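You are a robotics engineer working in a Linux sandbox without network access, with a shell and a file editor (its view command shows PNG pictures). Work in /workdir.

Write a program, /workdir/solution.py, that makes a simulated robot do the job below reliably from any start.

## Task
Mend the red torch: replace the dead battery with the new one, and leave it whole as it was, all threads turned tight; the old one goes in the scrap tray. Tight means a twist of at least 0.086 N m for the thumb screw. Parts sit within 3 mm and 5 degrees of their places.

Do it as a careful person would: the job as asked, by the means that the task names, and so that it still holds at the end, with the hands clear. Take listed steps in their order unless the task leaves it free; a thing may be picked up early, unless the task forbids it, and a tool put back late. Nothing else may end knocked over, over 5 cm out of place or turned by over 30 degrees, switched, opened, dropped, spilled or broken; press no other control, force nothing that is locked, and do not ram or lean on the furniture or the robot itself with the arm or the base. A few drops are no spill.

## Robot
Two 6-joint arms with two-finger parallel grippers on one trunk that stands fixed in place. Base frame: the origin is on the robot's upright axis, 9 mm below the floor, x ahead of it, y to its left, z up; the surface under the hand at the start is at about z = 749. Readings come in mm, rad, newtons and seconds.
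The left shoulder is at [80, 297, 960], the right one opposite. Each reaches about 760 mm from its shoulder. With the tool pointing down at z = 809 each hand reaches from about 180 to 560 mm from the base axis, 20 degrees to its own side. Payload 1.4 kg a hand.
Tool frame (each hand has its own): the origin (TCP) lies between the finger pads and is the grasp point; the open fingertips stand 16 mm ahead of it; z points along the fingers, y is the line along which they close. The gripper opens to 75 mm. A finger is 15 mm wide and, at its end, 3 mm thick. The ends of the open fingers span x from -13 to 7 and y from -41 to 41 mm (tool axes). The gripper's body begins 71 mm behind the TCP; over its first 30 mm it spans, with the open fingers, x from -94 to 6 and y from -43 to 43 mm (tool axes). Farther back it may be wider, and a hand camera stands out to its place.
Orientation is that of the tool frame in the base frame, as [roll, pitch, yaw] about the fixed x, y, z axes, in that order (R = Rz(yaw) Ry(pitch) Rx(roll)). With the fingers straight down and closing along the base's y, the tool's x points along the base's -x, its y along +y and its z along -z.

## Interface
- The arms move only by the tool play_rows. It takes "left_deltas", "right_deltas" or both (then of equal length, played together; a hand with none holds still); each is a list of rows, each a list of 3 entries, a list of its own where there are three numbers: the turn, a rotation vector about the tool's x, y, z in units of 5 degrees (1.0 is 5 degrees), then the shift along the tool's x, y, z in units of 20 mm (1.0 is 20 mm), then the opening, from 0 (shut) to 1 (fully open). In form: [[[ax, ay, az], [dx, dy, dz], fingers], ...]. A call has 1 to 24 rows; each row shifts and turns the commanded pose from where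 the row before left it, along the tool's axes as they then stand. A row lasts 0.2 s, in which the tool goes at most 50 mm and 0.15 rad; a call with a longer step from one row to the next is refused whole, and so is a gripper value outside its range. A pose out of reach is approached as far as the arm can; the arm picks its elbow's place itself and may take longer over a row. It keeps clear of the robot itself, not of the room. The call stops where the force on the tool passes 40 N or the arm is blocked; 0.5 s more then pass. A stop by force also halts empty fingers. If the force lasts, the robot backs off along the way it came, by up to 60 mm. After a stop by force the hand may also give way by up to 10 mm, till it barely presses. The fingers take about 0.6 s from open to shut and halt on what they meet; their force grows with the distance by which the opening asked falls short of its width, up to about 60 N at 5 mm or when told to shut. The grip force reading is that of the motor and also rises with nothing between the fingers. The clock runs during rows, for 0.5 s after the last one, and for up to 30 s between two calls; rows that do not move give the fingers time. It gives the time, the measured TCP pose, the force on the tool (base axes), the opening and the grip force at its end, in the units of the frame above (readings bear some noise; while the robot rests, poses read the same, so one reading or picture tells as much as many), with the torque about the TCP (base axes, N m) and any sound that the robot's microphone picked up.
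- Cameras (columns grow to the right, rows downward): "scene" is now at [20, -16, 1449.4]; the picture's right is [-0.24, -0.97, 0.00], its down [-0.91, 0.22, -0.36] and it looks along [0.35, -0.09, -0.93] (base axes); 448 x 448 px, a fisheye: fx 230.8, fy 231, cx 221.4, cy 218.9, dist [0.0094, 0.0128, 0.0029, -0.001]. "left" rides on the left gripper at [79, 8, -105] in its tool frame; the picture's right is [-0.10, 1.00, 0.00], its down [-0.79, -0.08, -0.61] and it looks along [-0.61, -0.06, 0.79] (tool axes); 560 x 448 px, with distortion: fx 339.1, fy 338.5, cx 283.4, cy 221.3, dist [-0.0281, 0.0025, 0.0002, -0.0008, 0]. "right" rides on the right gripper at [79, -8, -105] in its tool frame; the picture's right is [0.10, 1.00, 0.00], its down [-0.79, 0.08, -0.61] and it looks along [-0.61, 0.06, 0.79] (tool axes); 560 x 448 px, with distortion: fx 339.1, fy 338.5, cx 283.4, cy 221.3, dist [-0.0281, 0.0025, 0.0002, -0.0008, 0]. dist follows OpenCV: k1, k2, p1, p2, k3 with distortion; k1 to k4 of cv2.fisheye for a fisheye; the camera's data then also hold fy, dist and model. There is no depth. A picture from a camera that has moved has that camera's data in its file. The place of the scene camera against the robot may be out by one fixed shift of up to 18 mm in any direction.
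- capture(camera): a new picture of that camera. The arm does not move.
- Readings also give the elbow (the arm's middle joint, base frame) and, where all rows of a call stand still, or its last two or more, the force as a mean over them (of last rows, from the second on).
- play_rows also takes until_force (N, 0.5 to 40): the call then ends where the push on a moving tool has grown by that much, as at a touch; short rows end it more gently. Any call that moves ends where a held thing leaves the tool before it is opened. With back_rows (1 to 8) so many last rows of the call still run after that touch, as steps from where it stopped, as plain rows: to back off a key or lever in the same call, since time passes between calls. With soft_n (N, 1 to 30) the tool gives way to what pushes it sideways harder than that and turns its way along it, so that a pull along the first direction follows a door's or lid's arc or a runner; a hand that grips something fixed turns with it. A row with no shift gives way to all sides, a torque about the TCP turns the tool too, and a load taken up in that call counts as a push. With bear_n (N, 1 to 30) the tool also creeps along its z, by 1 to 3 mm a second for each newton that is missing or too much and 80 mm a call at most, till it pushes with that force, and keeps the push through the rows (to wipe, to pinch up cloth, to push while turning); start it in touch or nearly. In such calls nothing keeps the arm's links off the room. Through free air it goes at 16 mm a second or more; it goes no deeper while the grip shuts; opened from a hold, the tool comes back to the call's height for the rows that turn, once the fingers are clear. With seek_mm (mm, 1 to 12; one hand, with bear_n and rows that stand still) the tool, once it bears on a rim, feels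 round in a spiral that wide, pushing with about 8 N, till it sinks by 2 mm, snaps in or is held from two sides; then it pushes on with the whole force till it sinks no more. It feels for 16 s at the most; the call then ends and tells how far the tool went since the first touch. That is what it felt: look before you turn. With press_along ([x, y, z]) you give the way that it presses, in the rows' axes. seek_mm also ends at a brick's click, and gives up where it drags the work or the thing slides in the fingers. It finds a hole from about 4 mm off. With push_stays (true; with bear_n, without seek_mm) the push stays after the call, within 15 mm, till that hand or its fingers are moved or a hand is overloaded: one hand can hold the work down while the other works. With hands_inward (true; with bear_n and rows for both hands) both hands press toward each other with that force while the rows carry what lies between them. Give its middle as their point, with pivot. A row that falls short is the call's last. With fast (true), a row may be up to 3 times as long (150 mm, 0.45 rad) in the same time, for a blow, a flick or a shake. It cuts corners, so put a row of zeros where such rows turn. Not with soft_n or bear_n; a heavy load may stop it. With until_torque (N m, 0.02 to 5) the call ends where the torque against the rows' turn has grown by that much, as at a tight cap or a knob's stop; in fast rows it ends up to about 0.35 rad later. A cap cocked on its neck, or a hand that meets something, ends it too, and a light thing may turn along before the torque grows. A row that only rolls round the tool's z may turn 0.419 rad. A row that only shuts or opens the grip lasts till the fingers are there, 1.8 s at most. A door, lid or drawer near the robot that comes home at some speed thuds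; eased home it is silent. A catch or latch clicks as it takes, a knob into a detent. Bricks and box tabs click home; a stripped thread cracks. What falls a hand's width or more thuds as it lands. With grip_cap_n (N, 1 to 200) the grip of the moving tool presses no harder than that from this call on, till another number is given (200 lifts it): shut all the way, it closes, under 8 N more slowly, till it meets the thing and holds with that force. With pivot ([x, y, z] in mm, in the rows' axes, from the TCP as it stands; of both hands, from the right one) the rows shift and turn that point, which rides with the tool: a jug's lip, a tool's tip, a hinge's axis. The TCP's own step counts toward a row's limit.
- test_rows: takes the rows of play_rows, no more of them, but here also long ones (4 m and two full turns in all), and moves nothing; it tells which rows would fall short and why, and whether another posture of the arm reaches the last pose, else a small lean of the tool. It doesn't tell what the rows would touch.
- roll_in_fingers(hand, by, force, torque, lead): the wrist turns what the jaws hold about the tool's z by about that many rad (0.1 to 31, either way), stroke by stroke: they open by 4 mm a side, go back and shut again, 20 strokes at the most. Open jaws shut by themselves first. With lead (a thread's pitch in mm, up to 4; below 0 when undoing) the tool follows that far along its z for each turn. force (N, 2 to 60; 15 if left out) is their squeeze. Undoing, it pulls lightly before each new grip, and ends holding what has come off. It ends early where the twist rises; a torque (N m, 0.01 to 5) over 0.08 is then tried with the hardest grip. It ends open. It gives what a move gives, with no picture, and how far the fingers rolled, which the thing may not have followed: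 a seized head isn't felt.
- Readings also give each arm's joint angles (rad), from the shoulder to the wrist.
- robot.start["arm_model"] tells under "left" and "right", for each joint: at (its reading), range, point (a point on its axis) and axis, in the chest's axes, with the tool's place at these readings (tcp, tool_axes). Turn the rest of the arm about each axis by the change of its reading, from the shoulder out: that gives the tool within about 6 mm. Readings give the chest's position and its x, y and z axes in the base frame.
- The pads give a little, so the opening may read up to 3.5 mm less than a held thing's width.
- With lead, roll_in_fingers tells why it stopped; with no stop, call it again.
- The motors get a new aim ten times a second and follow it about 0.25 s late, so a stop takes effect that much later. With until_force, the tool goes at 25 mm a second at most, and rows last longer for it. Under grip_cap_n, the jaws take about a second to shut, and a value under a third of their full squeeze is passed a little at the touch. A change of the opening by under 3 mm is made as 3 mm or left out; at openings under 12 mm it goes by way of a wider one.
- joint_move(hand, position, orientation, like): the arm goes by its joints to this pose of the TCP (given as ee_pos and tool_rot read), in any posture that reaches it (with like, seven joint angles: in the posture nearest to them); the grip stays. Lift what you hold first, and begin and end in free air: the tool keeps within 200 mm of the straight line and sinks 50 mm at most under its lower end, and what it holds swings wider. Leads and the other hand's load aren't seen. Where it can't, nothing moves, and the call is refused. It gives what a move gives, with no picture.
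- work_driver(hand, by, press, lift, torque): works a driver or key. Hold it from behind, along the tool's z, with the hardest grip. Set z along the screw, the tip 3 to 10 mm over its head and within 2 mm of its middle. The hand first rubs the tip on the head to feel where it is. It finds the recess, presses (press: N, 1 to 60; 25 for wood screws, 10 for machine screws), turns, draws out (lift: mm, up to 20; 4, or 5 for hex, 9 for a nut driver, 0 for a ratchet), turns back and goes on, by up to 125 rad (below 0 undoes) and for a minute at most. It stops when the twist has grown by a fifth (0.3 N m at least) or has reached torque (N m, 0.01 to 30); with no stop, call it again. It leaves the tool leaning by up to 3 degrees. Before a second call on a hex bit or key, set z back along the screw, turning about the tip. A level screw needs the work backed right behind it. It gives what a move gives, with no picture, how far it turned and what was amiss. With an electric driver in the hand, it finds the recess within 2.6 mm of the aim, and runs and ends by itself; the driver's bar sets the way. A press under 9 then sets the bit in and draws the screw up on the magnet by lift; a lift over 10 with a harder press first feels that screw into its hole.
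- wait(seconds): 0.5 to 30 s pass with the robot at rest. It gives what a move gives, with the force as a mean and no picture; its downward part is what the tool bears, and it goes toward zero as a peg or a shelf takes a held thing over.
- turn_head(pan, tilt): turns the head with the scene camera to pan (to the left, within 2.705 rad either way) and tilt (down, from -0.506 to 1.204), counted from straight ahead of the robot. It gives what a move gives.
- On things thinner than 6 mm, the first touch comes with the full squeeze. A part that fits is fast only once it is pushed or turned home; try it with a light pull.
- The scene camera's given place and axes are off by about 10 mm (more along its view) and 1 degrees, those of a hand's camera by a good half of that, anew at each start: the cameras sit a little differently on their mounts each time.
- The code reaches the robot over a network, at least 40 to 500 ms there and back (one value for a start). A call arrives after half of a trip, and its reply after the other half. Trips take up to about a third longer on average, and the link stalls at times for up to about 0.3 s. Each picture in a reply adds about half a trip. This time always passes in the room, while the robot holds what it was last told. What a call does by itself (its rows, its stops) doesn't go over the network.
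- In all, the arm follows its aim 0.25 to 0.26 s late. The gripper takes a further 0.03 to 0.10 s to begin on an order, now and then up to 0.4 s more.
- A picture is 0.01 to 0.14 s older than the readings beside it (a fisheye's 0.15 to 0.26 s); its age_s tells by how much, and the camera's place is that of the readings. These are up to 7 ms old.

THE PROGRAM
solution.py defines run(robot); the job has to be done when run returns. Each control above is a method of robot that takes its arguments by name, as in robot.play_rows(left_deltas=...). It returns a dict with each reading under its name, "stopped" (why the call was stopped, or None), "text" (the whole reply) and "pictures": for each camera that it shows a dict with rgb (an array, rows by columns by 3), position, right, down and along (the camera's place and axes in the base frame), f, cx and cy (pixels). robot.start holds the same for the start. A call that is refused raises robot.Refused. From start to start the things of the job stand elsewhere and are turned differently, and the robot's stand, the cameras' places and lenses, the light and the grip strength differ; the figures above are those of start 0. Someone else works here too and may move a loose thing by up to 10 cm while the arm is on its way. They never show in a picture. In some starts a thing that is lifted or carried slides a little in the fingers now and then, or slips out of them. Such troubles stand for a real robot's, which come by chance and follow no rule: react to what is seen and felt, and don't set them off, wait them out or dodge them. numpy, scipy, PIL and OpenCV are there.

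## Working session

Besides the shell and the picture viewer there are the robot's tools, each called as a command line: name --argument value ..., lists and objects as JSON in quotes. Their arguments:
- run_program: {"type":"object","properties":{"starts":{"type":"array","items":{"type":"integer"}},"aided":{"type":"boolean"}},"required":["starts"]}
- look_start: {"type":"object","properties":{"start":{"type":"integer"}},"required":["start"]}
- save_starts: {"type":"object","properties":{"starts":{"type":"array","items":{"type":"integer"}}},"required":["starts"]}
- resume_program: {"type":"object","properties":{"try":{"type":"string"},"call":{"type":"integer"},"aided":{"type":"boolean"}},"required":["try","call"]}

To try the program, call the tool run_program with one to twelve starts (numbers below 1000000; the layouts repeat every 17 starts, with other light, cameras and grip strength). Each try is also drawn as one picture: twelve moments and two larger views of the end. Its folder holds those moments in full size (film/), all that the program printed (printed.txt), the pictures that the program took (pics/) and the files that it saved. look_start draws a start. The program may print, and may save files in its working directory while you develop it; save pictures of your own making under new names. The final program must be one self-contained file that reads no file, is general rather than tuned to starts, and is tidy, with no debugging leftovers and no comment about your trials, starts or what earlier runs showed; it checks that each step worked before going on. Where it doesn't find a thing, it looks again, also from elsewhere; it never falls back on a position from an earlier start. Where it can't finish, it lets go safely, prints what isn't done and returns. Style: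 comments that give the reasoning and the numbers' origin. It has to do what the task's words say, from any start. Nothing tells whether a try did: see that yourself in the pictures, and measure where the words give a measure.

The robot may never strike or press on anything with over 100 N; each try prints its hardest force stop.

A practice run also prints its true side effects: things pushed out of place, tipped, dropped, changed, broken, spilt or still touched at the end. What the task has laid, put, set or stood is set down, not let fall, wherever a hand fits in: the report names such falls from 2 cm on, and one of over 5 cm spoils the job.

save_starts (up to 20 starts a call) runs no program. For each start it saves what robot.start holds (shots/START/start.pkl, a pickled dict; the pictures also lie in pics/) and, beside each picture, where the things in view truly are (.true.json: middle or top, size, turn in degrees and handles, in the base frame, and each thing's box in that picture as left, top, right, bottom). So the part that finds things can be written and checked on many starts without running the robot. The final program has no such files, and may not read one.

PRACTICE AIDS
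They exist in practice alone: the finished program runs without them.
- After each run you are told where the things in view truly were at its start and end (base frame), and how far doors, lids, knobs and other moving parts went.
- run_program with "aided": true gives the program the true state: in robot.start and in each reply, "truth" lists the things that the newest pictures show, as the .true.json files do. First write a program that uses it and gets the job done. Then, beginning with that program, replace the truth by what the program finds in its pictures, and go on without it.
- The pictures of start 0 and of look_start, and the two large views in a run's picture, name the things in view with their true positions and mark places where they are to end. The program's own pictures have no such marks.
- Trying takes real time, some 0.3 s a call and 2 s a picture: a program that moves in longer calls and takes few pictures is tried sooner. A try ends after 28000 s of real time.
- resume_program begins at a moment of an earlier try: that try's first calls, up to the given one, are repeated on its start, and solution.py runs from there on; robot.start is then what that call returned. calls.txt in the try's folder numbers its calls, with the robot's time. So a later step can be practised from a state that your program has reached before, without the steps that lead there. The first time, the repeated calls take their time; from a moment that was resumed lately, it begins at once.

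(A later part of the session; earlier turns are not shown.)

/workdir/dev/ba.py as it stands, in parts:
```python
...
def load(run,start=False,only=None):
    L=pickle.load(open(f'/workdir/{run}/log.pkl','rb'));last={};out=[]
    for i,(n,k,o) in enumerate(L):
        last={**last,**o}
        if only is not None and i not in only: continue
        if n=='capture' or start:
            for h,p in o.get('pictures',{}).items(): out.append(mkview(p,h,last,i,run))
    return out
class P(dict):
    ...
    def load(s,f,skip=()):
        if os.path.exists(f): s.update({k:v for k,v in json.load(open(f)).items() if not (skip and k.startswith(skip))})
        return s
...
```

View /workdir/start0/pics/000_scene.png

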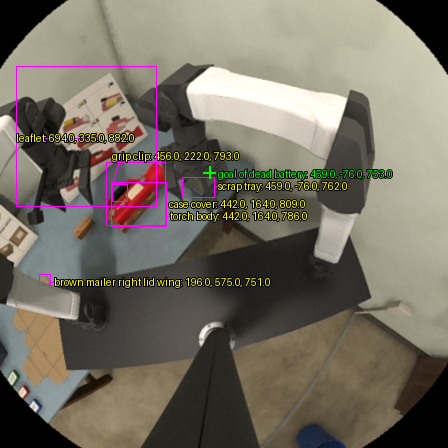

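```bash
cd /workdir && ls runs/005_start0 runs/006_start0 runs/007_start0 | head -120; cat runs/005_start0/printed.txt | head -80; cat runs/006_start0/printed.txt | head -80
```

```text
runs/005_start0:
calls.txt
film
film.png
fit_0000.jpg
fit_0003.jpg
fit_0005.jpg
fit_0007.jpg
fit_0009.jpg
fit_0011.jpg
fit_0014.jpg
log.pkl
pics
printed.txt
snaps.pkl
solution.py

runs/006_start0:
calls.txt
film
film.png
fit_0016.jpg
fit_0022.jpg
fit_0028.jpg
fit_0036.jpg
log.pkl
pics
printed.txt
snaps.pkl
solution.py

runs/007_start0:
calls.txt
film
film.png
fit_0046.jpg
fit_0053.jpg
fit_0060.jpg
fit_0067.jpg
fit_0074.jpg
fit_0081.jpg
fit_0088.jpg
fit_0094.jpg
log.pkl
pics
printed.txt
snaps.pkl
solution.py
   fit l 0.93 z2.1 left 0.93/305 [-2.8 -4.4  3.5 -0.   0.5 -0. ]
   fit r 0.91 z2.0 right 0.91/353 [-5.6 -3.3  0.2  0.3  0.2 -0. ]
1 R7  p[216.4 -369.5 201.8] r[61.0 19.7 -0.0] lag[-3.5 2.4 0.7] F[1 3 2] M[-0.06 0.02 -0.08] o75.0 g0.0 
30.851055455370854
2 L5  p[-37.5 -27.9 163.4] r[79.9 10.1 -0.2] lag[1.2 -2.3 2.1] F[-4 -2 -0] M[-0.08 -0.00 -0.06] o75.0 g0.1 
   fit l 0.94 z0.5 left 0.94/317 [0.  0.  0.  0.  0.1 0. ]
   fit l 0.86 z1.4 cover 0.82/196 [ 2.1 -3.9  0.5 -1.3 -1.   2.5]; body 0.78/54 [ 2.1 -3.9  0.5 -1.3 -1.   2.5]; cradle 0.97/190 [ 1.9 -3.8  0.5 -1.2 -1.   2.5]; clip 0.95/63 [-0.4 -5.8 -1.6 -1.3 -1.   2.5]; screw0 0.65/34 [ 2.2 -8.4 -1.2 -1.3 -1.   2.5]; screw1 0.82/28 [ 2.2 -2.3  1.1 -1.3 -1.   2.5]
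   fit l 0.96 z0.2 block 0.96/163 [ 0.4 -0.3  0.1  0.   0.   0. ]
21.86633671436448
4 L18  p[-63.9 52.5 154.2] r[-50.1 19.7 0.0] lag[-0.5 -1.7 0.9] F[-1 -4 -1] M[0.08 0.02 0.05] o75.0 g0.0 
   fit l 0.76 z0.3 left 0.76/318 [-0. -0. -0. -0.  0. -0.]
   fit l 0.79 z3.2 cover 0.95/139 [-0.9  4.2 -0.6  0.6 -0.3  0.1]; body 0.57/87 [-1.   4.3 -0.6  0.6 -0.3  0.1]; cradle 0.85/81 [-0.8  4.2 -0.6  0.6 -0.3  0.1]; clip 0.65/83 [-1.1  4.3 -0.2  0.6 -0.3  0.1]; screw0 0.67/31 [-0.9  4.1 -1.2  0.6 -0.3  0.1]; screw1 1.00/18 [-0.9  4.4 -0.4  0.6 -0.3  0.1]
39.12931302102962
6 L13  p[-87.5 -39.5 137.4] r[19.5 29.7 14.8] lag[0.9 0.2 -1.7] F[2 1 1] M[-0.01 0.07 -0.10] o75.0 g0.0 
   fit l 0.94 z0.2 left 0.94/330 [-0.  0.  0.  0.  0.  0.]
   fit l 0.79 z1.6 cover 0.80/135 [-1.1 -0.9 -2.  -0.3  0.   0. ]; body 0.24/45 [-1.1 -0.9 -2.  -0.3 -0.   0. ]; cradle 0.93/144 [-1.1 -1.  -2.  -0.3  0.   0. ]; clip 0.96/42 [-1.2 -1.  -2.3 -0.3  0.   0. ]; screw0 0.82/40 [-1.1 -1.  -2.  -0.3 -0.   0. ]; screw1 0.94/22 [-1.1 -0.9 -1.9 -0.3  0.   0. ]
26.801130174173764
8 L6  p[-57.3 12.8 162.7] r[-0.6 5.1 0.1] lag[-0.4 0.2 -1.4] F[-3 -4 -2] M[0.02 0.01 0.03] o75.0 g0.1 
   fit l 0.92 z0.1 left 0.92/331 [ 0. -0.  0.  0.  0. -0.]
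   fit l 0.83 z1.7 cover 0.90/243 [-0.8  0.9  0.2  0.1  0.1 -0. ]; body 0.64/53 [-0.8  0.9  0.1  0.1  0.1 -0. ]; cradle 0.66/97 [-0.8  0.9  0.1  0.1  0.1 -0. ]; clip 1.00/64 [-0.8  0.9  0.4  0.2  0.1 -0. ]; screw0 0.87/39 [-0.8  1.   0.4  0.1  0.1 -0. ]; screw1 0.92/22 [-0.8  0.9  0.1  0.1  0.1 -0. ]
    left base in None [ 3.88 -2.06  0.33 -0.03 -0.06 -0.11] +- [4.21 4.49 3.56 0.21 0.23 0.29]
    left offsets in None [ 0.28 -0.36  0.67  0.14  1.2  -1.74] +- [0.54 0.51 0.78 0.61 0.24 0.4 ]
    left sag in None [0.   0.01 0.07 0.22 0.15 0.  ] +- [0.   0.07 0.13 0.27 0.37 0.  ]
    left camera in left [  83.29   11.59 -106.12  -29.    -31.95   91.7 ] +- [0.26 0.17 0.07 0.07 0.09 0.08]
    table in None [429.89 155.39 748.93   0.     0.01 -50.45] +- [2.81 2.81 2.75 0.05 0.05 0.61]
    body in table [ 0.04  0.1  39.99 -0.16 -0.01 -0.03] +- [0.16 0.16 0.09 0.15 0.09 0.12]
    block in table [-208.81   94.96    0.01    0.      0.     -0.03] +- [0.44 0.62 0.1  0.   0.   0.38]
10 L4  p[-100.5 0.7 106.9] r[19.5 0.4 -0.2] lag[1.9 0.2 -0.7] F[1 -0 0] M[-0.01 0.02 -0.01] o31.6 g0.1 
   fit l 0.87 z1.8 cover 0.88/119 [-0.9  0.6  0.2 -0.  -0.1  0.1]; body 0.84/38 [-0.9  0.6  0.2 -0.  -0.1  0.1]; cradle 0.90/177 [-0.9  0.6  0.2 -0.1 -0.1  0. ]; clip 0.85/15 [-0.9  0.6  0.2 -0.  -0.1  0. ]; screw0 0.75/43 [-0.8  0.5  0.1 -0.  -0.1  0.1]; screw1 0.00/0 [-0.9  0.6  0.3 -0.  -0.1  0.1]
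== SNAP 11 
12 L3  p[-100.8 -0.6 88.6] r[19.8 0.1 -0.2] lag[1.3 -1.0 1.0] F[1 0 0] M[-0.02 0.01 -0.00] o31.6 g0.1 
13 L1  p[-101.8 0.3 87.5] r[19.9 0.1 -0.2] lag[1.5 -0.8 0.9] F[0 -0 1] M[0.03 0.03 0.01] o31.6 g0.1 
   fit l 0.84 z1.4 cover 0.83/115 [-0.4 -0.6  0.1 -0.1  0.  -0.1]; body 0.82/33 [-0.5 -0.6  0.1 -0.1  0.  -0.1]; cradle 0.88/183 [-0.4 -0.6  0.1 -0.1 -0.  -0.1]; clip 1.00/1 [-0.3 -0.6 -0.  -0.1  0.  -0.1]; screw0 0.72/48 [-0.4 -0.5  0.1 -0.1  0.  -0.1]; screw1 0.00/0 [-0.5 -0.6  0.1 -0.1  0.  -0.1]
== SNAP 14 
15 Lroll_in_fingers by=-10 force=30 lead=-1.0 p[-101.3 1.7 83.6] r[162.6 -1.2 0.8] lag[2.0 3.7 -1.0] F[1 1 -1] M[0.01 -0.03 0.00] o74.8 g0.2 {'fingers rolled': -2.129, 'strokes': 4}
ng: 75.0
right_grip_force: 0.1
right_joint angles: [0.248, -0.326, 0.0, 2.203, 0.911, 1.595, 0.066]
right_elbow: [-3.0, -316.3, 1210.0]
chest position: [-0.0, 0.1, 960.1]
chest axes: [[1.0, 0.0, 0.0], [0.0, 1.0, 0.0], [0.0, 0.0, 1.0]]
head pan, tilt: [-0.237, 1.201]
fingers rolled: -2.129
strokes: 4
    true new battery [267.3   1.4  15. ] [94.0, 44.0, 30.0] yaw -66 tilt 0 [ 0. 30.]
    true case cover [ 0.6 15.3 60. ] [228.0, 107.0, 39.0] yaw 0 tilt 0 [40. 79.]
    true grip clip [-35.6  62.7  44. ] [52.0, 18.0, 22.0] yaw 0 tilt 0 [33. 55.]
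    true thumb screw [-100.8   -0.4   59. ] [18.0, 18.0, 45.0] yaw 122 tilt 0 [37. 82.]
    true torch body [ 0.6 15.3 37. ] [228.0, 107.0, 72.0] yaw 0 tilt 0 [ 1. 73.]
17 Lroll_in_fingers by=-10 force=30 lead=-1.0 p[-103.5 3.7 83.1] r[164.1 -2.3 1.4] lag[-0.3 5.9 -1.4] F[-0 -0 1] M[-0.01 -0.00 -0.02] o75.0 g0.1 {'fingers rolled': -0.035, 'strokes': 2}
ng: 75.0
right_grip_force: 0.1
right_joint angles: [0.248, -0.326, 0.0, 2.203, 0.911, 1.595, 0.066]
right_elbow: [-3.0, -316.3, 1210.0]
chest position: [-0.0, 0.1, 960.1]
chest axes: [[1.0, 0.0, 0.0], [0.0, 1.0, 0.0], [0.0, 0.0, 1.0]]
head pan, tilt: [-0.237, 1.201]
fingers rolled: -0.035
strokes: 2
    true new battery [267.3   1.4  15. ] [94.0, 44.0, 30.0] yaw -66 tilt 0 [ 0. 30.]
    true case cover [ 2.  15.4 60. ] [228.0, 107.0, 39.0] yaw 0 tilt 0 [40. 79.]
    true grip clip [-34.2  62.8  44. ] [52.0, 18.0, 22.0] yaw 0 tilt 0 [33. 55.]
    true thumb screw [-99.4  -0.2  59. ] [18.0, 18.0, 45.0] yaw 129 tilt 0 [37. 82.]
    true torch body [ 2.  15.4 37. ] [228.0, 107.0, 72.0] yaw 0 tilt 0 [ 1. 73.]
19 Lroll_in_fingers by=-10 force=30 lead=-1.0 p[-108.0 9.7 82.7] r[164.9 -1.7 1.0] lag[-4.9 12.0 -1.8] F[1 -0 2] M[0.10 0.02 0.04] o0.0 g0.2 {'stopped': 'the grip shut on nothing', 'fingers rolled': -0.017, 'strokes': 1}
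ht_joint angles: [0.248, -0.326, 0.0, 2.203, 0.911, 1.595, 0.066]
right_elbow: [-3.0, -316.3, 1210.0]
chest position: [-0.0, 0.1, 960.1]
chest axes: [[1.0, 0.0, 0.0], [0.0, 1.0, 0.0], [0.0, 0.0, 1.0]]
head pan, tilt: [-0.237, 1.201]
fingers rolled: -0.017
strokes: 1
stopped: the grip shut on nothing
    true new battery [267.3   1.4  15. ] [94.0, 44.0, 30.0] yaw -66 tilt 0 [ 0. 30.]
    true case cover [ 8.4 15.4 60. ] [228.0, 107.0, 39.0] yaw 1 tilt 0 [40. 79.]
    true grip clip [-27.8  62.8  44. ] [52.0, 18.0, 22.0] yaw 1 tilt 0 [33. 55.]
    true thumb screw [-92.2  -0.9  59. ] [18.0, 18.0, 45.0] yaw 120 tilt 0 [37. 82.]
    true torch body [ 8.4 15.4 37. ] [228.0, 107.0, 72.0] yaw 1 tilt 0 [ 1. 73.]
== SNAP 20 end
15 L24  p[-103.2 1.3 86.0] r[-49.7 0.1 -0.5] lag[-0.6 -0.2 -1.3] F[1 1 -1] M[-0.01 0.05 0.05] o31.6 g0.0 
   seen 0.79 [-0.17 -0.46 40.01 -0.2   0.05 -0.25] [-101.92   -0.01   -5.05   -0.      0.04    0.  ] [([366.0, 234.0, 808.0], -51.0, 0), ([456.0, 124.0, 808.0], -51.0, 0)]
17 L1  p[-102.7 0.9 86.7] r[-50.3 0.1 -0.2] lag[-0.6 -0.2 -1.7] F[4 3 -1] M[0.01 0.02 -0.08] o31.6 g0.1 
18 L2 grip_cap_n=25 p[-102.7 1.1 86.9] r[-50.4 0.3 0.1] lag[-0.6 -0.0 -1.5] F[-1 -1 0] M[0.01 -0.02 0.05] o16.8 g22.0 
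19 L24  p[-100.5 -0.6 87.5] r[129.3 -0.3 0.2] lag[1.1 0.1 -0.6] F[5 4 -1] M[0.04 0.05 -0.10] o16.8 g21.0 
20 L2  p[-100.6 -0.8 87.3] r[129.4 -0.3 0.2] lag[0.9 -0.1 -0.8] F[2 1 -0] M[0.01 -0.03 -0.06] o31.8 g0.0 
== SNAP 20 
21 L24  p[-104.4 1.4 85.8] r[-49.9 0.2 -0.6] lag[-1.8 0.5 -1.3] F[-3 -2 -1] M[0.06 -0.06 0.05] o31.8 g0.0 
   seen 0.77 [-0.01 -0.4  40.03 -0.23  0.09 -0.23] [-101.89   -0.     -4.7     0.01    0.05    0.  ] [([366.0, 234.0, 808.0], 129.0, 0), ([457.0, 124.0, 808.0], -51.0, 0)]
23 L1  p[-101.8 1.2 87.3] r[-50.4 0.4 0.0] lag[-0.9 0.7 -1.5] F[-0 0 -1] M[-0.01 -0.01 0.02] o31.8 g0.1 
24 L2 grip_cap_n=25 p[-102.0 0.9 88.5] r[-50.4 0.1 0.1] lag[-1.1 0.3 -0.3] F[1 -0 -0] M[0.02 -0.07 0.01] o16.6 g24.2 
25 L24  p[-100.6 -1.5 88.5] r[129.6 0.1 0.3] lag[0.4 -0.8 0.3] F[2 2 2] M[0.01 -0.06 -0.08] o16.6 g22.7 
26 L2  p[-101.0 -1.1 88.2] r[129.6 -0.1 0.3] lag[0.0 -0.4 -0.0] F[0 -1 -0] M[0.06 0.01 0.03] o31.6 g0.0 
== SNAP 26 
27 L24  p[-103.4 1.2 87.4] r[-49.9 -0.1 -0.4] lag[-0.9 0.2 -0.1] F[5 3 -1] M[-0.03 -0.02 0.06] o31.6 g0.1 
   seen 0.78 [ 0.01 -0.59 40.07 -0.22  0.12 -0.05] [-101.86    0.02   -4.4    -0.03    0.1     0.  ] [([366.0, 233.0, 809.0], -50.0, 0), ([456.0, 124.0, 808.0], -50.0, 0)]
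29 L1  p[-101.0 -0.3 86.9] r[-50.3 0.3 -0.3] lag[0.6 -0.7 -1.2] F[4 3 -1] M[-0.02 0.04 0.09] o31.6 g0.1 
30 L1  p[-101.9 1.1 87.9] r[-50.3 0.3 -0.2] lag[1.2 -0.0 -1.1] F[1 1 -1] M[-0.03 -0.00 0.02] o31.6 g0.0 
31 L1  p[-102.5 0.4 88.1] r[-49.8 -0.0 -0.1] lag[1.2 -0.2 -1.0] F[1 1 -1] M[-0.03 -0.02 -0.03] o31.6 g0.0 
32 L2 grip_cap_n=25 p[-102.5 0.7 88.1] r[-49.7 0.0 0.2] lag[1.1 0.1 -1.0] F[2 -0 2] M[-0.05 0.03 0.01] o16.8 g21.1 
33 L24  p[-100.2 -1.6 88.3] r[129.9 -0.2 0.2] lag[0.8 -0.3 -0.4] F[2 2 1] M[-0.03 0.04 -0.07] o16.8 g21.0 
34 L2  p[-100.4 -1.8 88.4] r[129.9 -0.2 0.2] lag[0.5 -0.5 -0.3] F[1 1 -0] M[0.04 -0.02 -0.03] o31.8 g0.1 
== SNAP 34 
35 L24  p[-102.7 0.1 87.1] r[-49.8 0.2 -0.5] lag[-0.3 -0.4 -0.8] F[5 3 -1] M[-0.02 0.07 0.07] o31.8 g0.0 
   seen 0.84 [ 0.27 -0.56 40.11 -0.18  0.19 -0.17] [-101.83    0.02   -4.      0.01    0.1    -0.  ] [([366.0, 233.0, 809.0], 129.0, 0), ([457.0, 124.0, 808.0], -50.0, 0)]
37 L1  p[-103.1 0.2 87.5] r[-49.8 -0.0 -0.7] lag[-1.3 -0.9 -1.7] F[-0 0 -1] M[0.00 -0.03 0.04] o31.8 g0.0 
38 L1  p[-101.0 0.9 89.5] r[-50.2 0.0 0.2] lag[-0.2 -0.7 -0.7] F[2 2 0] M[-0.03 0.05 0.05] o31.8 g0.1 
39 L1  p[-100.9 1.4 89.3] r[-50.5 0.1 0.2] lag[0.8 0.1 0.2] F[1 -0 -1] M[0.00 0.00 -0.01] o31.8 g0.0 
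40 L1  p[-103.2 0.5 89.1] r[-50.4 0.0 -0.3] lag[-0.5 -0.1 0.8] F[-0 -0 -0] M[0.03 -0.01 -0.03] o31.8 g0.0 
41 L1  p[-103.0 -0.0 88.4] r[-49.9 0.0 -0.4] lag[-1.4 -0.8 0.7] F[-1 -0 1] M[-0.01 0.01 -0.04] o31.8 g0.0 
42 L2 grip_cap_n=25 p[-101.7 0.9 88.9] r[-49.9 0.2 -0.2] lag[-0.2 0.1 1.2] F[0 0 0] M[-0.02 0.05 0.03] o16.6 g21.1 
43 L24  p[-99.6 -2.4 89.3] r[129.6 0.1 0.2] lag[1.3 -1.6 0.0] F[5 5 -1] M[-0.10 0.11 -0.07] o16.6 g21.1 
44 L2  p[-100.2 -2.7 88.8] r[129.9 0.1 0.5] lag[0.6 -2.0 -0.5] F[-1 -1 -3] M[0.02 -0.03 -0.02] o31.6 g0.1 
== SNAP 44 
== SNAP 44 end
Traceback (most recent call last):
  File "solution.py", line 881, in run
    main(rig,rig.belief,rig.left,rig.right)
    ~~~~^^^^^^^^^^^^^^^^^^^^^^^^^^^^^^^^^^^
  File "solution.py", line 893, in main
    L.play([(b.reading_for('left',G(a,0,p)),32) for a in np.linspace(20 if i==0 else a1,a0,24)])
    ~~~~~~^^^^^^^^^^^^^^^^^^^^^^^^^^^^^^^^^^^^^^^^^^^^^^^^^^^^^^^^^^^^^^^^^^^^^^^^^^^^^^^^^^^^^^
  File "solution.py", line 734, in play
    reply = self.rig.call("play_rows", **{self.hand + "_deltas": rows}, **options)
  File "solution.py", line 791, in call
    reply = getattr(self.robot, control)(**arguments)
Refused: row 1 steps farther than a row can; nothing moved
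```

View /workdir/runs/005_start0/fit_0003.jpg

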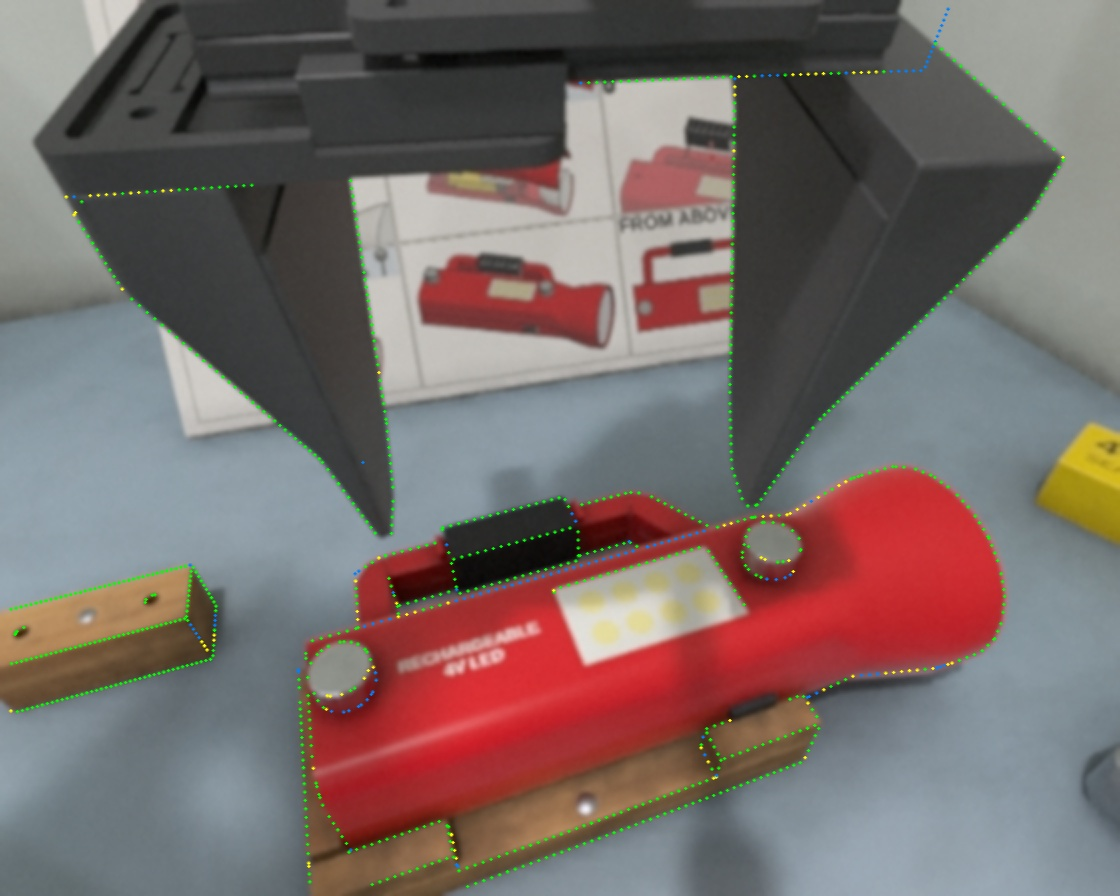

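```bash
cd /workdir && ls runs/003_start0/pics runs/004_start0/pics pics; cat dev/mont.py dev/ba.py dev/models.py dev/list.py
```

```text
pics:

runs/003_start0/pics:
000_left.json
000_left.png
000_right.json
000_right.png
000_scene.json
000_scene.png
003_left.json
003_left.png
006_left.json
006_left.png
008_left.json
008_left.png
010_left.json
010_left.png
012_left.json
012_left.png
015_left.json
015_left.png
017_left.json
017_left.png
019_left.json
019_left.png
022_left.json
022_left.png
024_left.json
024_left.png
026_left.json
026_left.png
029_left.json
029_left.png
031_left.json
031_left.png
034_left.json
034_left.png
035_scene.json
035_scene.png

runs/004_start0/pics:
000_left.json
000_left.png
000_right.json
000_right.png
000_scene.json
000_scene.png
058_left.json
058_left.png
060_left.json
060_left.png
062_left.json
062_left.png
065_left.json
065_left.png
067_left.json
067_left.png
069_left.json
069_left.png
072_left.json
072_left.png
074_left.json
074_left.png
076_left.json
076_left.png
079_left.json
079_left.png
081_left.json
081_left.png
083_left.json
083_left.png
086_left.json
086_left.png
088_left.json
088_left.png
091_left.json
091_left.png
093_left.json
093_left.png
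095_left.json
095_left.png
098_left.json
098_left.png
100_left.json
100_left.png
102_left.json
102_left.png
105_left.json
105_left.png
107_left.json
107_left.png
111_left.json
111_left.png
113_left.json
113_left.png
116_left.json
116_left.png
118_left.json
118_left.png
121_right.json
121_right.png
123_right.json
123_right.png
125_right.json
125_right.png
128_right.json
128_right.png
130_right.json
130_right.png
132_right.json
132_right.png
135_right.json
135_right.png
137_right.json
137_right.png
139_right.json
139_right.png
142_right.json
142_right.png
146_right.json
146_right.png
148_right.json
148_right.png
150_right.json
150_right.png
152_right.json
152_right.png
import sys,cv2,numpy as np,glob,argparse,os
a=argparse.ArgumentParser(); a.add_argument('files',nargs='+'); a.add_argument('-c',type=int,default=2); a.add_argument('-s',type=float,default=1); a.add_argument('-r',action='store_true'); a.add_argument('-o',default='dev/m.png'); a.add_argument('--crop',type=int,nargs=4); a.add_argument('-g',type=float,default=1)
a=a.parse_args()
L=[]
for f in a.files:
    im=cv2.imread(f)
    if a.crop: im=im[a.crop[1]:a.crop[3],a.crop[0]:a.crop[2]]
    if a.r: im=im[::-1,::-1]
    if a.g!=1: im=(255*(im/255.)**a.g).astype(np.uint8)
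    im=cv2.resize(im,None,fx=a.s,fy=a.s,interpolation=cv2.INTER_CUBIC if a.s>1 else cv2.INTER_AREA)
    t=f.split('/'); t=(t[1][-8:]+' ' if len(t)>2 else '')+os.path.basename(f)[:-4]
    cv2.putText(im,t,(3,12),0,0.4,(0,255,255),1)
    L.append(im)
H=max(i.shape[0] for i in L);W=max(i.shape[1] for i in L)
L=[cv2.copyMakeBorder(i,0,H-i.shape[0],0,W-i.shape[1],0) for i in L]
while len(L)%a.c: L.append(L[0]*0)
cv2.imwrite(a.o,np.vstack([np.hstack(L[i:i+a.c]) for i in range(0,len(L),a.c)]))
"""development: fit shape parameters and camera poses to many pictures"""
import sys,pickle,glob,os,json,numpy as np
for f in ('10_geometry','20_shapes','30_pictures'): exec(open(f'/workdir/src/{f}.py').read())
np.set_printoptions(precision=2,suppress=True,linewidth=170)
def toolpose(o,h):
    T=shift(*o[h+'_ee_pos']);T[:3,:3]=Rotation.from_euler('xyz',o[h+'_tool_rot']).as_matrix();return T
class V: pass
def mkview(pic,h,last,i,run=''):
    v=V();v.pic=Picture(pic);v.raw=pic['rgb'];v.h=h;v.i=i;v.run=run;v.last={k:x for k,x in last.items() if k!='pictures'}
    if h!='scene':
        v.tool=toolpose(last,h);v.q=np.delete(last[h+'_joint angles'],2);v.open=last[h+'_opening']
    return v
def load(run,start=False,only=None):
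    L=pickle.load(open(f'/workdir/{run}/log.pkl','rb'));last={};out=[]
    for i,(n,k,o) in enumerate(L):
        last={**last,**o}
        if only is not None and i not in only: continue
        if n=='capture' or start:
            for h,p in o.get('pictures',{}).items(): out.append(mkview(p,h,last,i,run))
    return out
class P(dict):
    """parameters: p(name, initial, sigma)"""
    def __init__(s): s.sig={};s.mean={};s.used=set()
    def __call__(s,n,v=0.,sig=2.):
        if n not in s.sig: s.setdefault(n,float(v));s.mean[n]=float(v);s.sig[n]=sig
        s.used.add(n);return s[n]
    def vec(s,n,v,sig):
        sig=np.broadcast_to(sig,len(v))
        return np.array([s(f'{n}.{i}',a,b) if b>0 else a for i,(a,b) in enumerate(zip(v,sig))],float)
    def pose(s,n,t,r): return from_vector(s.vec(n,[0]*6,np.r_[np.broadcast_to(t,3),np.broadcast_to(r,3)]))
    def track(s,f,*a):
        s.used=set();r=f(s,*a);return r,sorted(s.used)
    def show(s,skip=('v',),only=None):
        g={}
        for n in s.sig:
            if not n.startswith(skip) and (only is None or n.startswith(only)): g.setdefault(n.split('.')[0],[]).append('%.2f'%s[n]+('?' if s.sd.get(n,9)>0.5*s.sig[n] else ''))
        print('; '.join(k+' '+','.join(v) for k,v in g.items()))
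    def save(s,f): json.dump(dict(s),open(f,'w'))
    def load(s,f,skip=()):
        if os.path.exists(f): s.update({k:v for k,v in json.load(open(f)).items() if not (skip and k.startswith(skip))})
        return s
def adjust(p,shapes,scenef,views,reach,widths,spacing=4,free=None):
    """shapes: name -> f(p) list of solids; scenef(p,view) -> list of (shape name, T cam<-shape)"""
    S={};dep={}
    for n,f in shapes.items():
        so,dep[n]=p.track(f);S[n]=Shape(so)
    for v in views:
        sc,v.dep=p.track(scenef,v);v.scene=[(S[n],T) for n,T in sc];v.names=[n for n,T in sc]
        v.E=[Edges(v.pic,s,T,v.scene,spacing).search(reach) for s,T in v.scene]
    names=[n for n in p.sig if free is None or n.startswith(free)];idx={n:i for i,n in enumerate(names)}
    pts=lambda n:np.vstack([s.points for s in shapes[n](p)])
    for w in widths:
        H=np.diag([1/p.sig[n]**2 for n in names]);g=np.array([(p[n]-p.mean[n])/p.sig[n]**2 for n in names])
        X={n:pts(n) for n in shapes};dX={}
        for n in shapes:
            dX[n]={}
            for k in dep[n]:
                if k in idx: p[k]+=1e-3;dX[n][k]=(pts(n)-X[n])*1e3;p[k]-=1e-3
        st=[]
        for v in views:
            sc=scenef(p,v);d={}
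            for k in v.dep:
                if k in idx:
                    p[k]+=1e-3;d[k]=[];
                    for a,b in zip(sc,scenef(p,v)):
                        D=inv(a[1])@b[1];d[k].append(np.r_[D[:3,3],np.array([D[2,1],D[0,2],D[1,0]])/DEG]*1e3)
                    p[k]-=1e-3
            for m,((n,T),E) in enumerate(zip(sc,v.E)):
                if not len(E): continue
                i,j,s=E.source;E.points=X[n][i]*s+X[n][j]*(1-s)
                r,t,J=E.residuals(T,w);W=t*E.weight/1.0**2
                cols={}
                for k in d: cols[k]=J@d[k][m]
                for k,D in dX[n].items(): cols[k]=cols.get(k,0)+((D[i]*s+D[j]*(1-s))*J[:,:3]).sum(1)
                st.append(np.c_[r,W,E.weight])
                if not cols: continue
                ii=[idx[k] for k in cols];A=np.array(list(cols.values())).T
                H[np.ix_(ii,ii)]+=A.T@(A*W[:,None]);g[ii]+=A.T@(W*r)
        dx=-np.linalg.solve(H,g)
        for n,x in zip(names,dx): p[n]+=x
    p.sd=dict(zip(names,np.sqrt(np.diag(np.linalg.inv(H)))))
    st=np.vstack(st);print('reach',reach,'n',len(st),'wrms %.3f'%np.sqrt((st[:,0]**2*st[:,1]).sum()/st[:,1].sum()),'meanW %.3f'%(st[:,1].sum()/st[:,2].sum()))
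    for v in views: v.scene=[(S[n],T) for n,T in scenef(p,v)]
def coarse(p,shapes,scenef,v,keys,ranges,which=None):
    S={n:Shape(f(p)) for n,f in shapes.items()};sc=scenef(p,v);scene=[(S[n],T) for n,T in sc]
    G=np.array(list(itertools.product(*ranges)));x0=[p[k] for k in keys];poses=[]
    for g in G:
        for k,a,b in zip(keys,x0,g): p[k]=a+b
        poses.append([T for n,T in scenef(p,v)])
    poses=np.array(poses);tot=0;w=0
    for m,(s,T) in enumerate(scene):
        if which and sc[m][0] not in which: continue
        E=Edges(v.pic,s,T,scene,8)
        if len(E): tot=tot+E.match(poses[:,m])*E.weight.sum();w+=E.weight.sum()
    b=np.argmax(tot)
    for k,a,x in zip(keys,x0,G[b]): p[k]=a+(x if w else 0)
    return G[b],np.max(tot)/max(w,1e-9)
def draw(v,s=2,crop=None,g=0.8,rot=True):
    x0,y0,x1,y1=crop or (0,0,*v.pic.size)
    im=cv2.resize((255*(v.raw[y0:y1,x0:x1,::-1]/255.)**g).astype(np.uint8),None,fx=s,fy=s,interpolation=cv2.INTER_CUBIC)
    for E,(sh,T) in zip(v.E,v.scene):
        if not len(E): continue
        r,t,_=E.residuals(T,2.);u=(v.pic.project(apply(T,E.points))-[x0,y0]+.5)*s-.5
        for a,b,c in zip(u,r,t):
            cv2.circle(im,tuple(np.rint(a*16).astype(int)),12 if s<2 else 18,(0,255,0) if abs(b)<.6 and c>.12 else (0,255,255) if abs(b)<1.5 and c>.1 else (255,128,0),-1,cv2.LINE_AA,4)
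    if rot: im=im[::-1,::-1].copy()
    cv2.putText(im,f'{v.run[-8:]} {v.i}{v.h[0]}',(3,12),0,0.45,(0,255,255),1)
    return im
def tile(L,c,f='/workdir/dev/m.png'):
    H=max(i.shape[0] for i in L);W=max(i.shape[1] for i in L)
    L=[cv2.copyMakeBorder(i,0,H-i.shape[0],0,W-i.shape[1],0) for i in L]
    while len(L)%c: L.append(L[0]*0)
    cv2.imwrite(f,np.vstack([np.hstack(L[i:i+c]) for i in range(0,len(L),c)]))
from ba import *
import fit_grip as G
gp=P().load('/workdir/dev/grip.json')
def occ(f):
    so=[Solid(s.points+0.7*np.sign(s.points-s.points.mean(0)),UNSURE,0,0) for s in f(gp)]
    return lambda p:so
shapes={k:occ(f) for k,f in G.gshapes.items()}
def hand(v): return G.gscene(gp,v)
pm=np.array([-1,1])
def section(x,w,h,r,n=7):
    a=np.linspace(0,np.pi/2,n)
    return [(x,s*(w-r+r*np.cos(t)),h-r+r*np.sin(t)) for s in (-1,1) for t in a]+[(x,-w,0),(x,w,0)]
def shell(p):
    w,h,r=p('w',25),p('h',30),p('r',9,3);xs=p.vec('xs',[-114,42,56,98,114],[0,5,5,5,0]);R=p('R',39,1);nk=p.vec('neck',[26.5,28.5,24],3)
    S=[section(xs[0],w,h,r),section(xs[1],w,h,r),section(xs[2],*nk),section(xs[3],*[p('R2',38.5,1)]*3),section(xs[4],R,R,R)]
    out=[Solid(a+b,RED,1,0) for a,b in zip(S,S[1:])];out[0].creases=1
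    hz=[0,p('hz',9)];y0,y1=p.vec('hy',[56,68],1);a0,a1=p.vec('hr',[-98,-86],3);b0,b1=p.vec('hr2',[-95,-83],3);c0,c1=p.vec('hf',[22,37],4);d0,d1=p.vec('hf2',[3,12],4)
    out+=[prism([(a0,24),(a1,24),(b1,y0),(b1-2,y1),(b0,y1-5)],hz,RED,1,1),box([b1-2,d1-5],[y0,y1],hz,RED,1,1),prism([(c0,24),(c1,24),(d1+1,y1-3),(d1-5,y1),(d0,y0)],hz,RED,1,1)]
    return out
def cover(p):
    h=p('h',30);cx=p('clipX',-36.3)
    return shell(p)+[box(p.vec('win',[-31,25],2),pm*p('winY',15),[h-1,h+0.1],PALE)]+[box(cx+s*np.array([26.5,29]),[56,68],[0,13],RED,0,0) for s in pm]
def flip(L): return [Solid(s.points*[1,1,-1],s.colour,s.outline,s.creases) for s in L]
def body(p): return flip(shell(p))+[box([16,36],[-28,-20],[-12,-3],UNSURE,0,0),Solid([(x,u,v) for x in (108,112) for u,v in ring(35)],UNSURE,0,0)]
def screw(p): return [post(0,0,p('scR',9,.5),[0,p('scH',10,1)],METAL,1,0.5),post(0,0,2.5,[-35,0],METAL,1,0,corners=12)]
def clip(p): return [box(pm*p('clipL',26,1),pm*p('clipW',9,1),p.vec('clipZ',[-7,15],1),DARK,1,0.5)]
def battery(p):
    x=p.vec('bx',[-46,33,45],2);w=pm*p('bw',22,1);z=[0,p('bh',30,1)]
    return [box(x[:2],w,z,YELLOW,1,1),box(x[1:],w,z,DARK,1,0)]
def block(p):
    h=p('blH',28,4);d=p('blD',25,3)
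    return [box(pm*p('blL',40,4),pm*p('blW',15,3),[0,h],WOOD,1,1)]+[post(s*d,0,p('blR',3,1),[h-1,h+.1],SHADE,2,0,corners=16) for s in pm]
def cradle(p):
    x=p.vec('crX',[-125,42],4);w=p('crW',36,3);z=p.vec('crZ',[-30,-18],3)
    out=[box(x,pm*w,[-40,z[0]],WOOD,1,1)]
    for s in pm: out+=[box([x[0],p('crA',-85,5)],[s*p('crI',26),s*w],z,WOOD,1,1),box([p('crB',5,5),x[1]],[s*p('crI',26),s*w],z,WOOD,1,1)]
    return out+[box([x[0],p('crC',-115)],pm*26,z,WOOD,1,1)]
shapes.update(cover=cover,body=body,screw=screw,clip=clip,battery=battery,block=block,cradle=cradle)
import json,pickle,numpy as np,cv2,sys
for s in range(17):
    T={}
    for c in ('scene','left','right'):
        for t in json.load(open(f'shots/{s}/pics/000_{c}.true.json'))['things']:
            if 'centre' in t: T[t['name']]=t
    d=pickle.load(open(f'shots/{s}/start.pkl','rb'))
    print('==',s,d['left_ee_pos'],d['right_ee_pos'],d['head pan, tilt'], d['chest position'])
    for n,t in sorted(T.items()):
        print('   ',n,t['centre'],t.get('size'),t.get('yaw'),t.get('tilt'),t.get('foot_top_z'))
for c in ('scene','left','right'):
    ims=[pickle.load(open(f'shots/{s}/start.pkl','rb'))['pictures'][c]['rgb'] for s in range(17)]
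    for k,(a,b) in enumerate(((0,9),(9,17))):
        L=ims[a:b]; L=L+[L[0]*0]*(9-len(L))
        cv2.imwrite(f'dev/m_{c}{k}.png',np.vstack([np.hstack(L[i*3:i*3+3]) for i in range(3)])[...,::-1])
```

```bash
cd /workdir && python3 dev/mont.py -r -s 0.5 -c 5 runs/003_start0/pics/0*_left.png; cat start0/pics/000_scene.json; python3 - <<'E'
import json
print(json.dumps(json.load(open('/workdir/shots/0/pics/000_left.true.json')))[:3000])
E
```

```text
{"position": [20.0, -16.0, 1449.4], "right": [-0.2359, -0.9718, 0.0], "down": [-0.9057, 0.2199, -0.3624], "along": [0.3521, -0.0855, -0.932], "f": 230.8, "cx": 221.4, "cy": 218.9, "fy": 231.0, "dist": [0.0094, 0.0128, 0.0029, -0.001], "model": "fisheye", "age_s": 0.174}{"time_s": 0.0, "things": [{"name": "new battery", "centre": [600.0, -52.0, 764.0], "size": [94.0, 44.0, 30.0], "yaw": -117.0, "tilt": 0, "foot_top_z": [749.0, 779.0], "box": [81, 268, 113, 301]}, {"name": "case cover", "centre": [442.0, 164.0, 809.0], "size": [228.0, 107.0, 39.0], "yaw": -51.0, "tilt": 0, "foot_top_z": [789.0, 828.0], "box": [131, 108, 308, 253]}, {"name": "grip clip", "centre": [456.0, 222.0, 793.0], "size": [52.0, 18.0, 22.0], "yaw": -51.0, "tilt": 0, "foot_top_z": [782.0, 804.0], "box": [250, 184, 292, 229]}, {"name": "thumb screw", "centre": [366.0, 234.0, 808.0], "size": [18.0, 18.0, 45.0], "yaw": -51.0, "tilt": 0, "foot_top_z": [785.0, 830.0], "box": [258, 140, 277, 161]}, {"name": "scrap tray", "top": [459.0, -76.0, 753.0], "size": [125.0, 80.0], "yaw": -51.0}, {"name": "torch body", "centre": [442.0, 164.0, 786.0], "size": [228.0, 107.0, 72.0], "yaw": -51.0, "tilt": 0, "foot_top_z": [750.0, 822.0], "box": [135, 104, 307, 231]}, {"name": "scrap tray", "centre": [459.0, -76.0, 762.0], "size": [135.0, 90.0, 25.0], "yaw": -51.0, "tilt": 0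, "foot_top_z": [749.0, 774.0], "box": [-2, 168, 107, 268]}, {"name": "leaflet", "centre": [694.0, 335.0, 882.0], "size": [420.0, 193.0, 265.0], "yaw": -57.0, "tilt": 0, "foot_top_z": [749.0, 1015.0], "box": [232, 194, 574, 455]}, {"name": "brown mailer right lid wing", "centre": [196.0, 575.0, 751.0], "handles": [[218.0, 564.0, 751.0]], "moves": "turns", "axis": [-0.77, -0.63, 0.0], "pivot": [180.0, 592.0, 751.0], "now": 0.0, "shut_open": [90.0, 0.0]}]}
```

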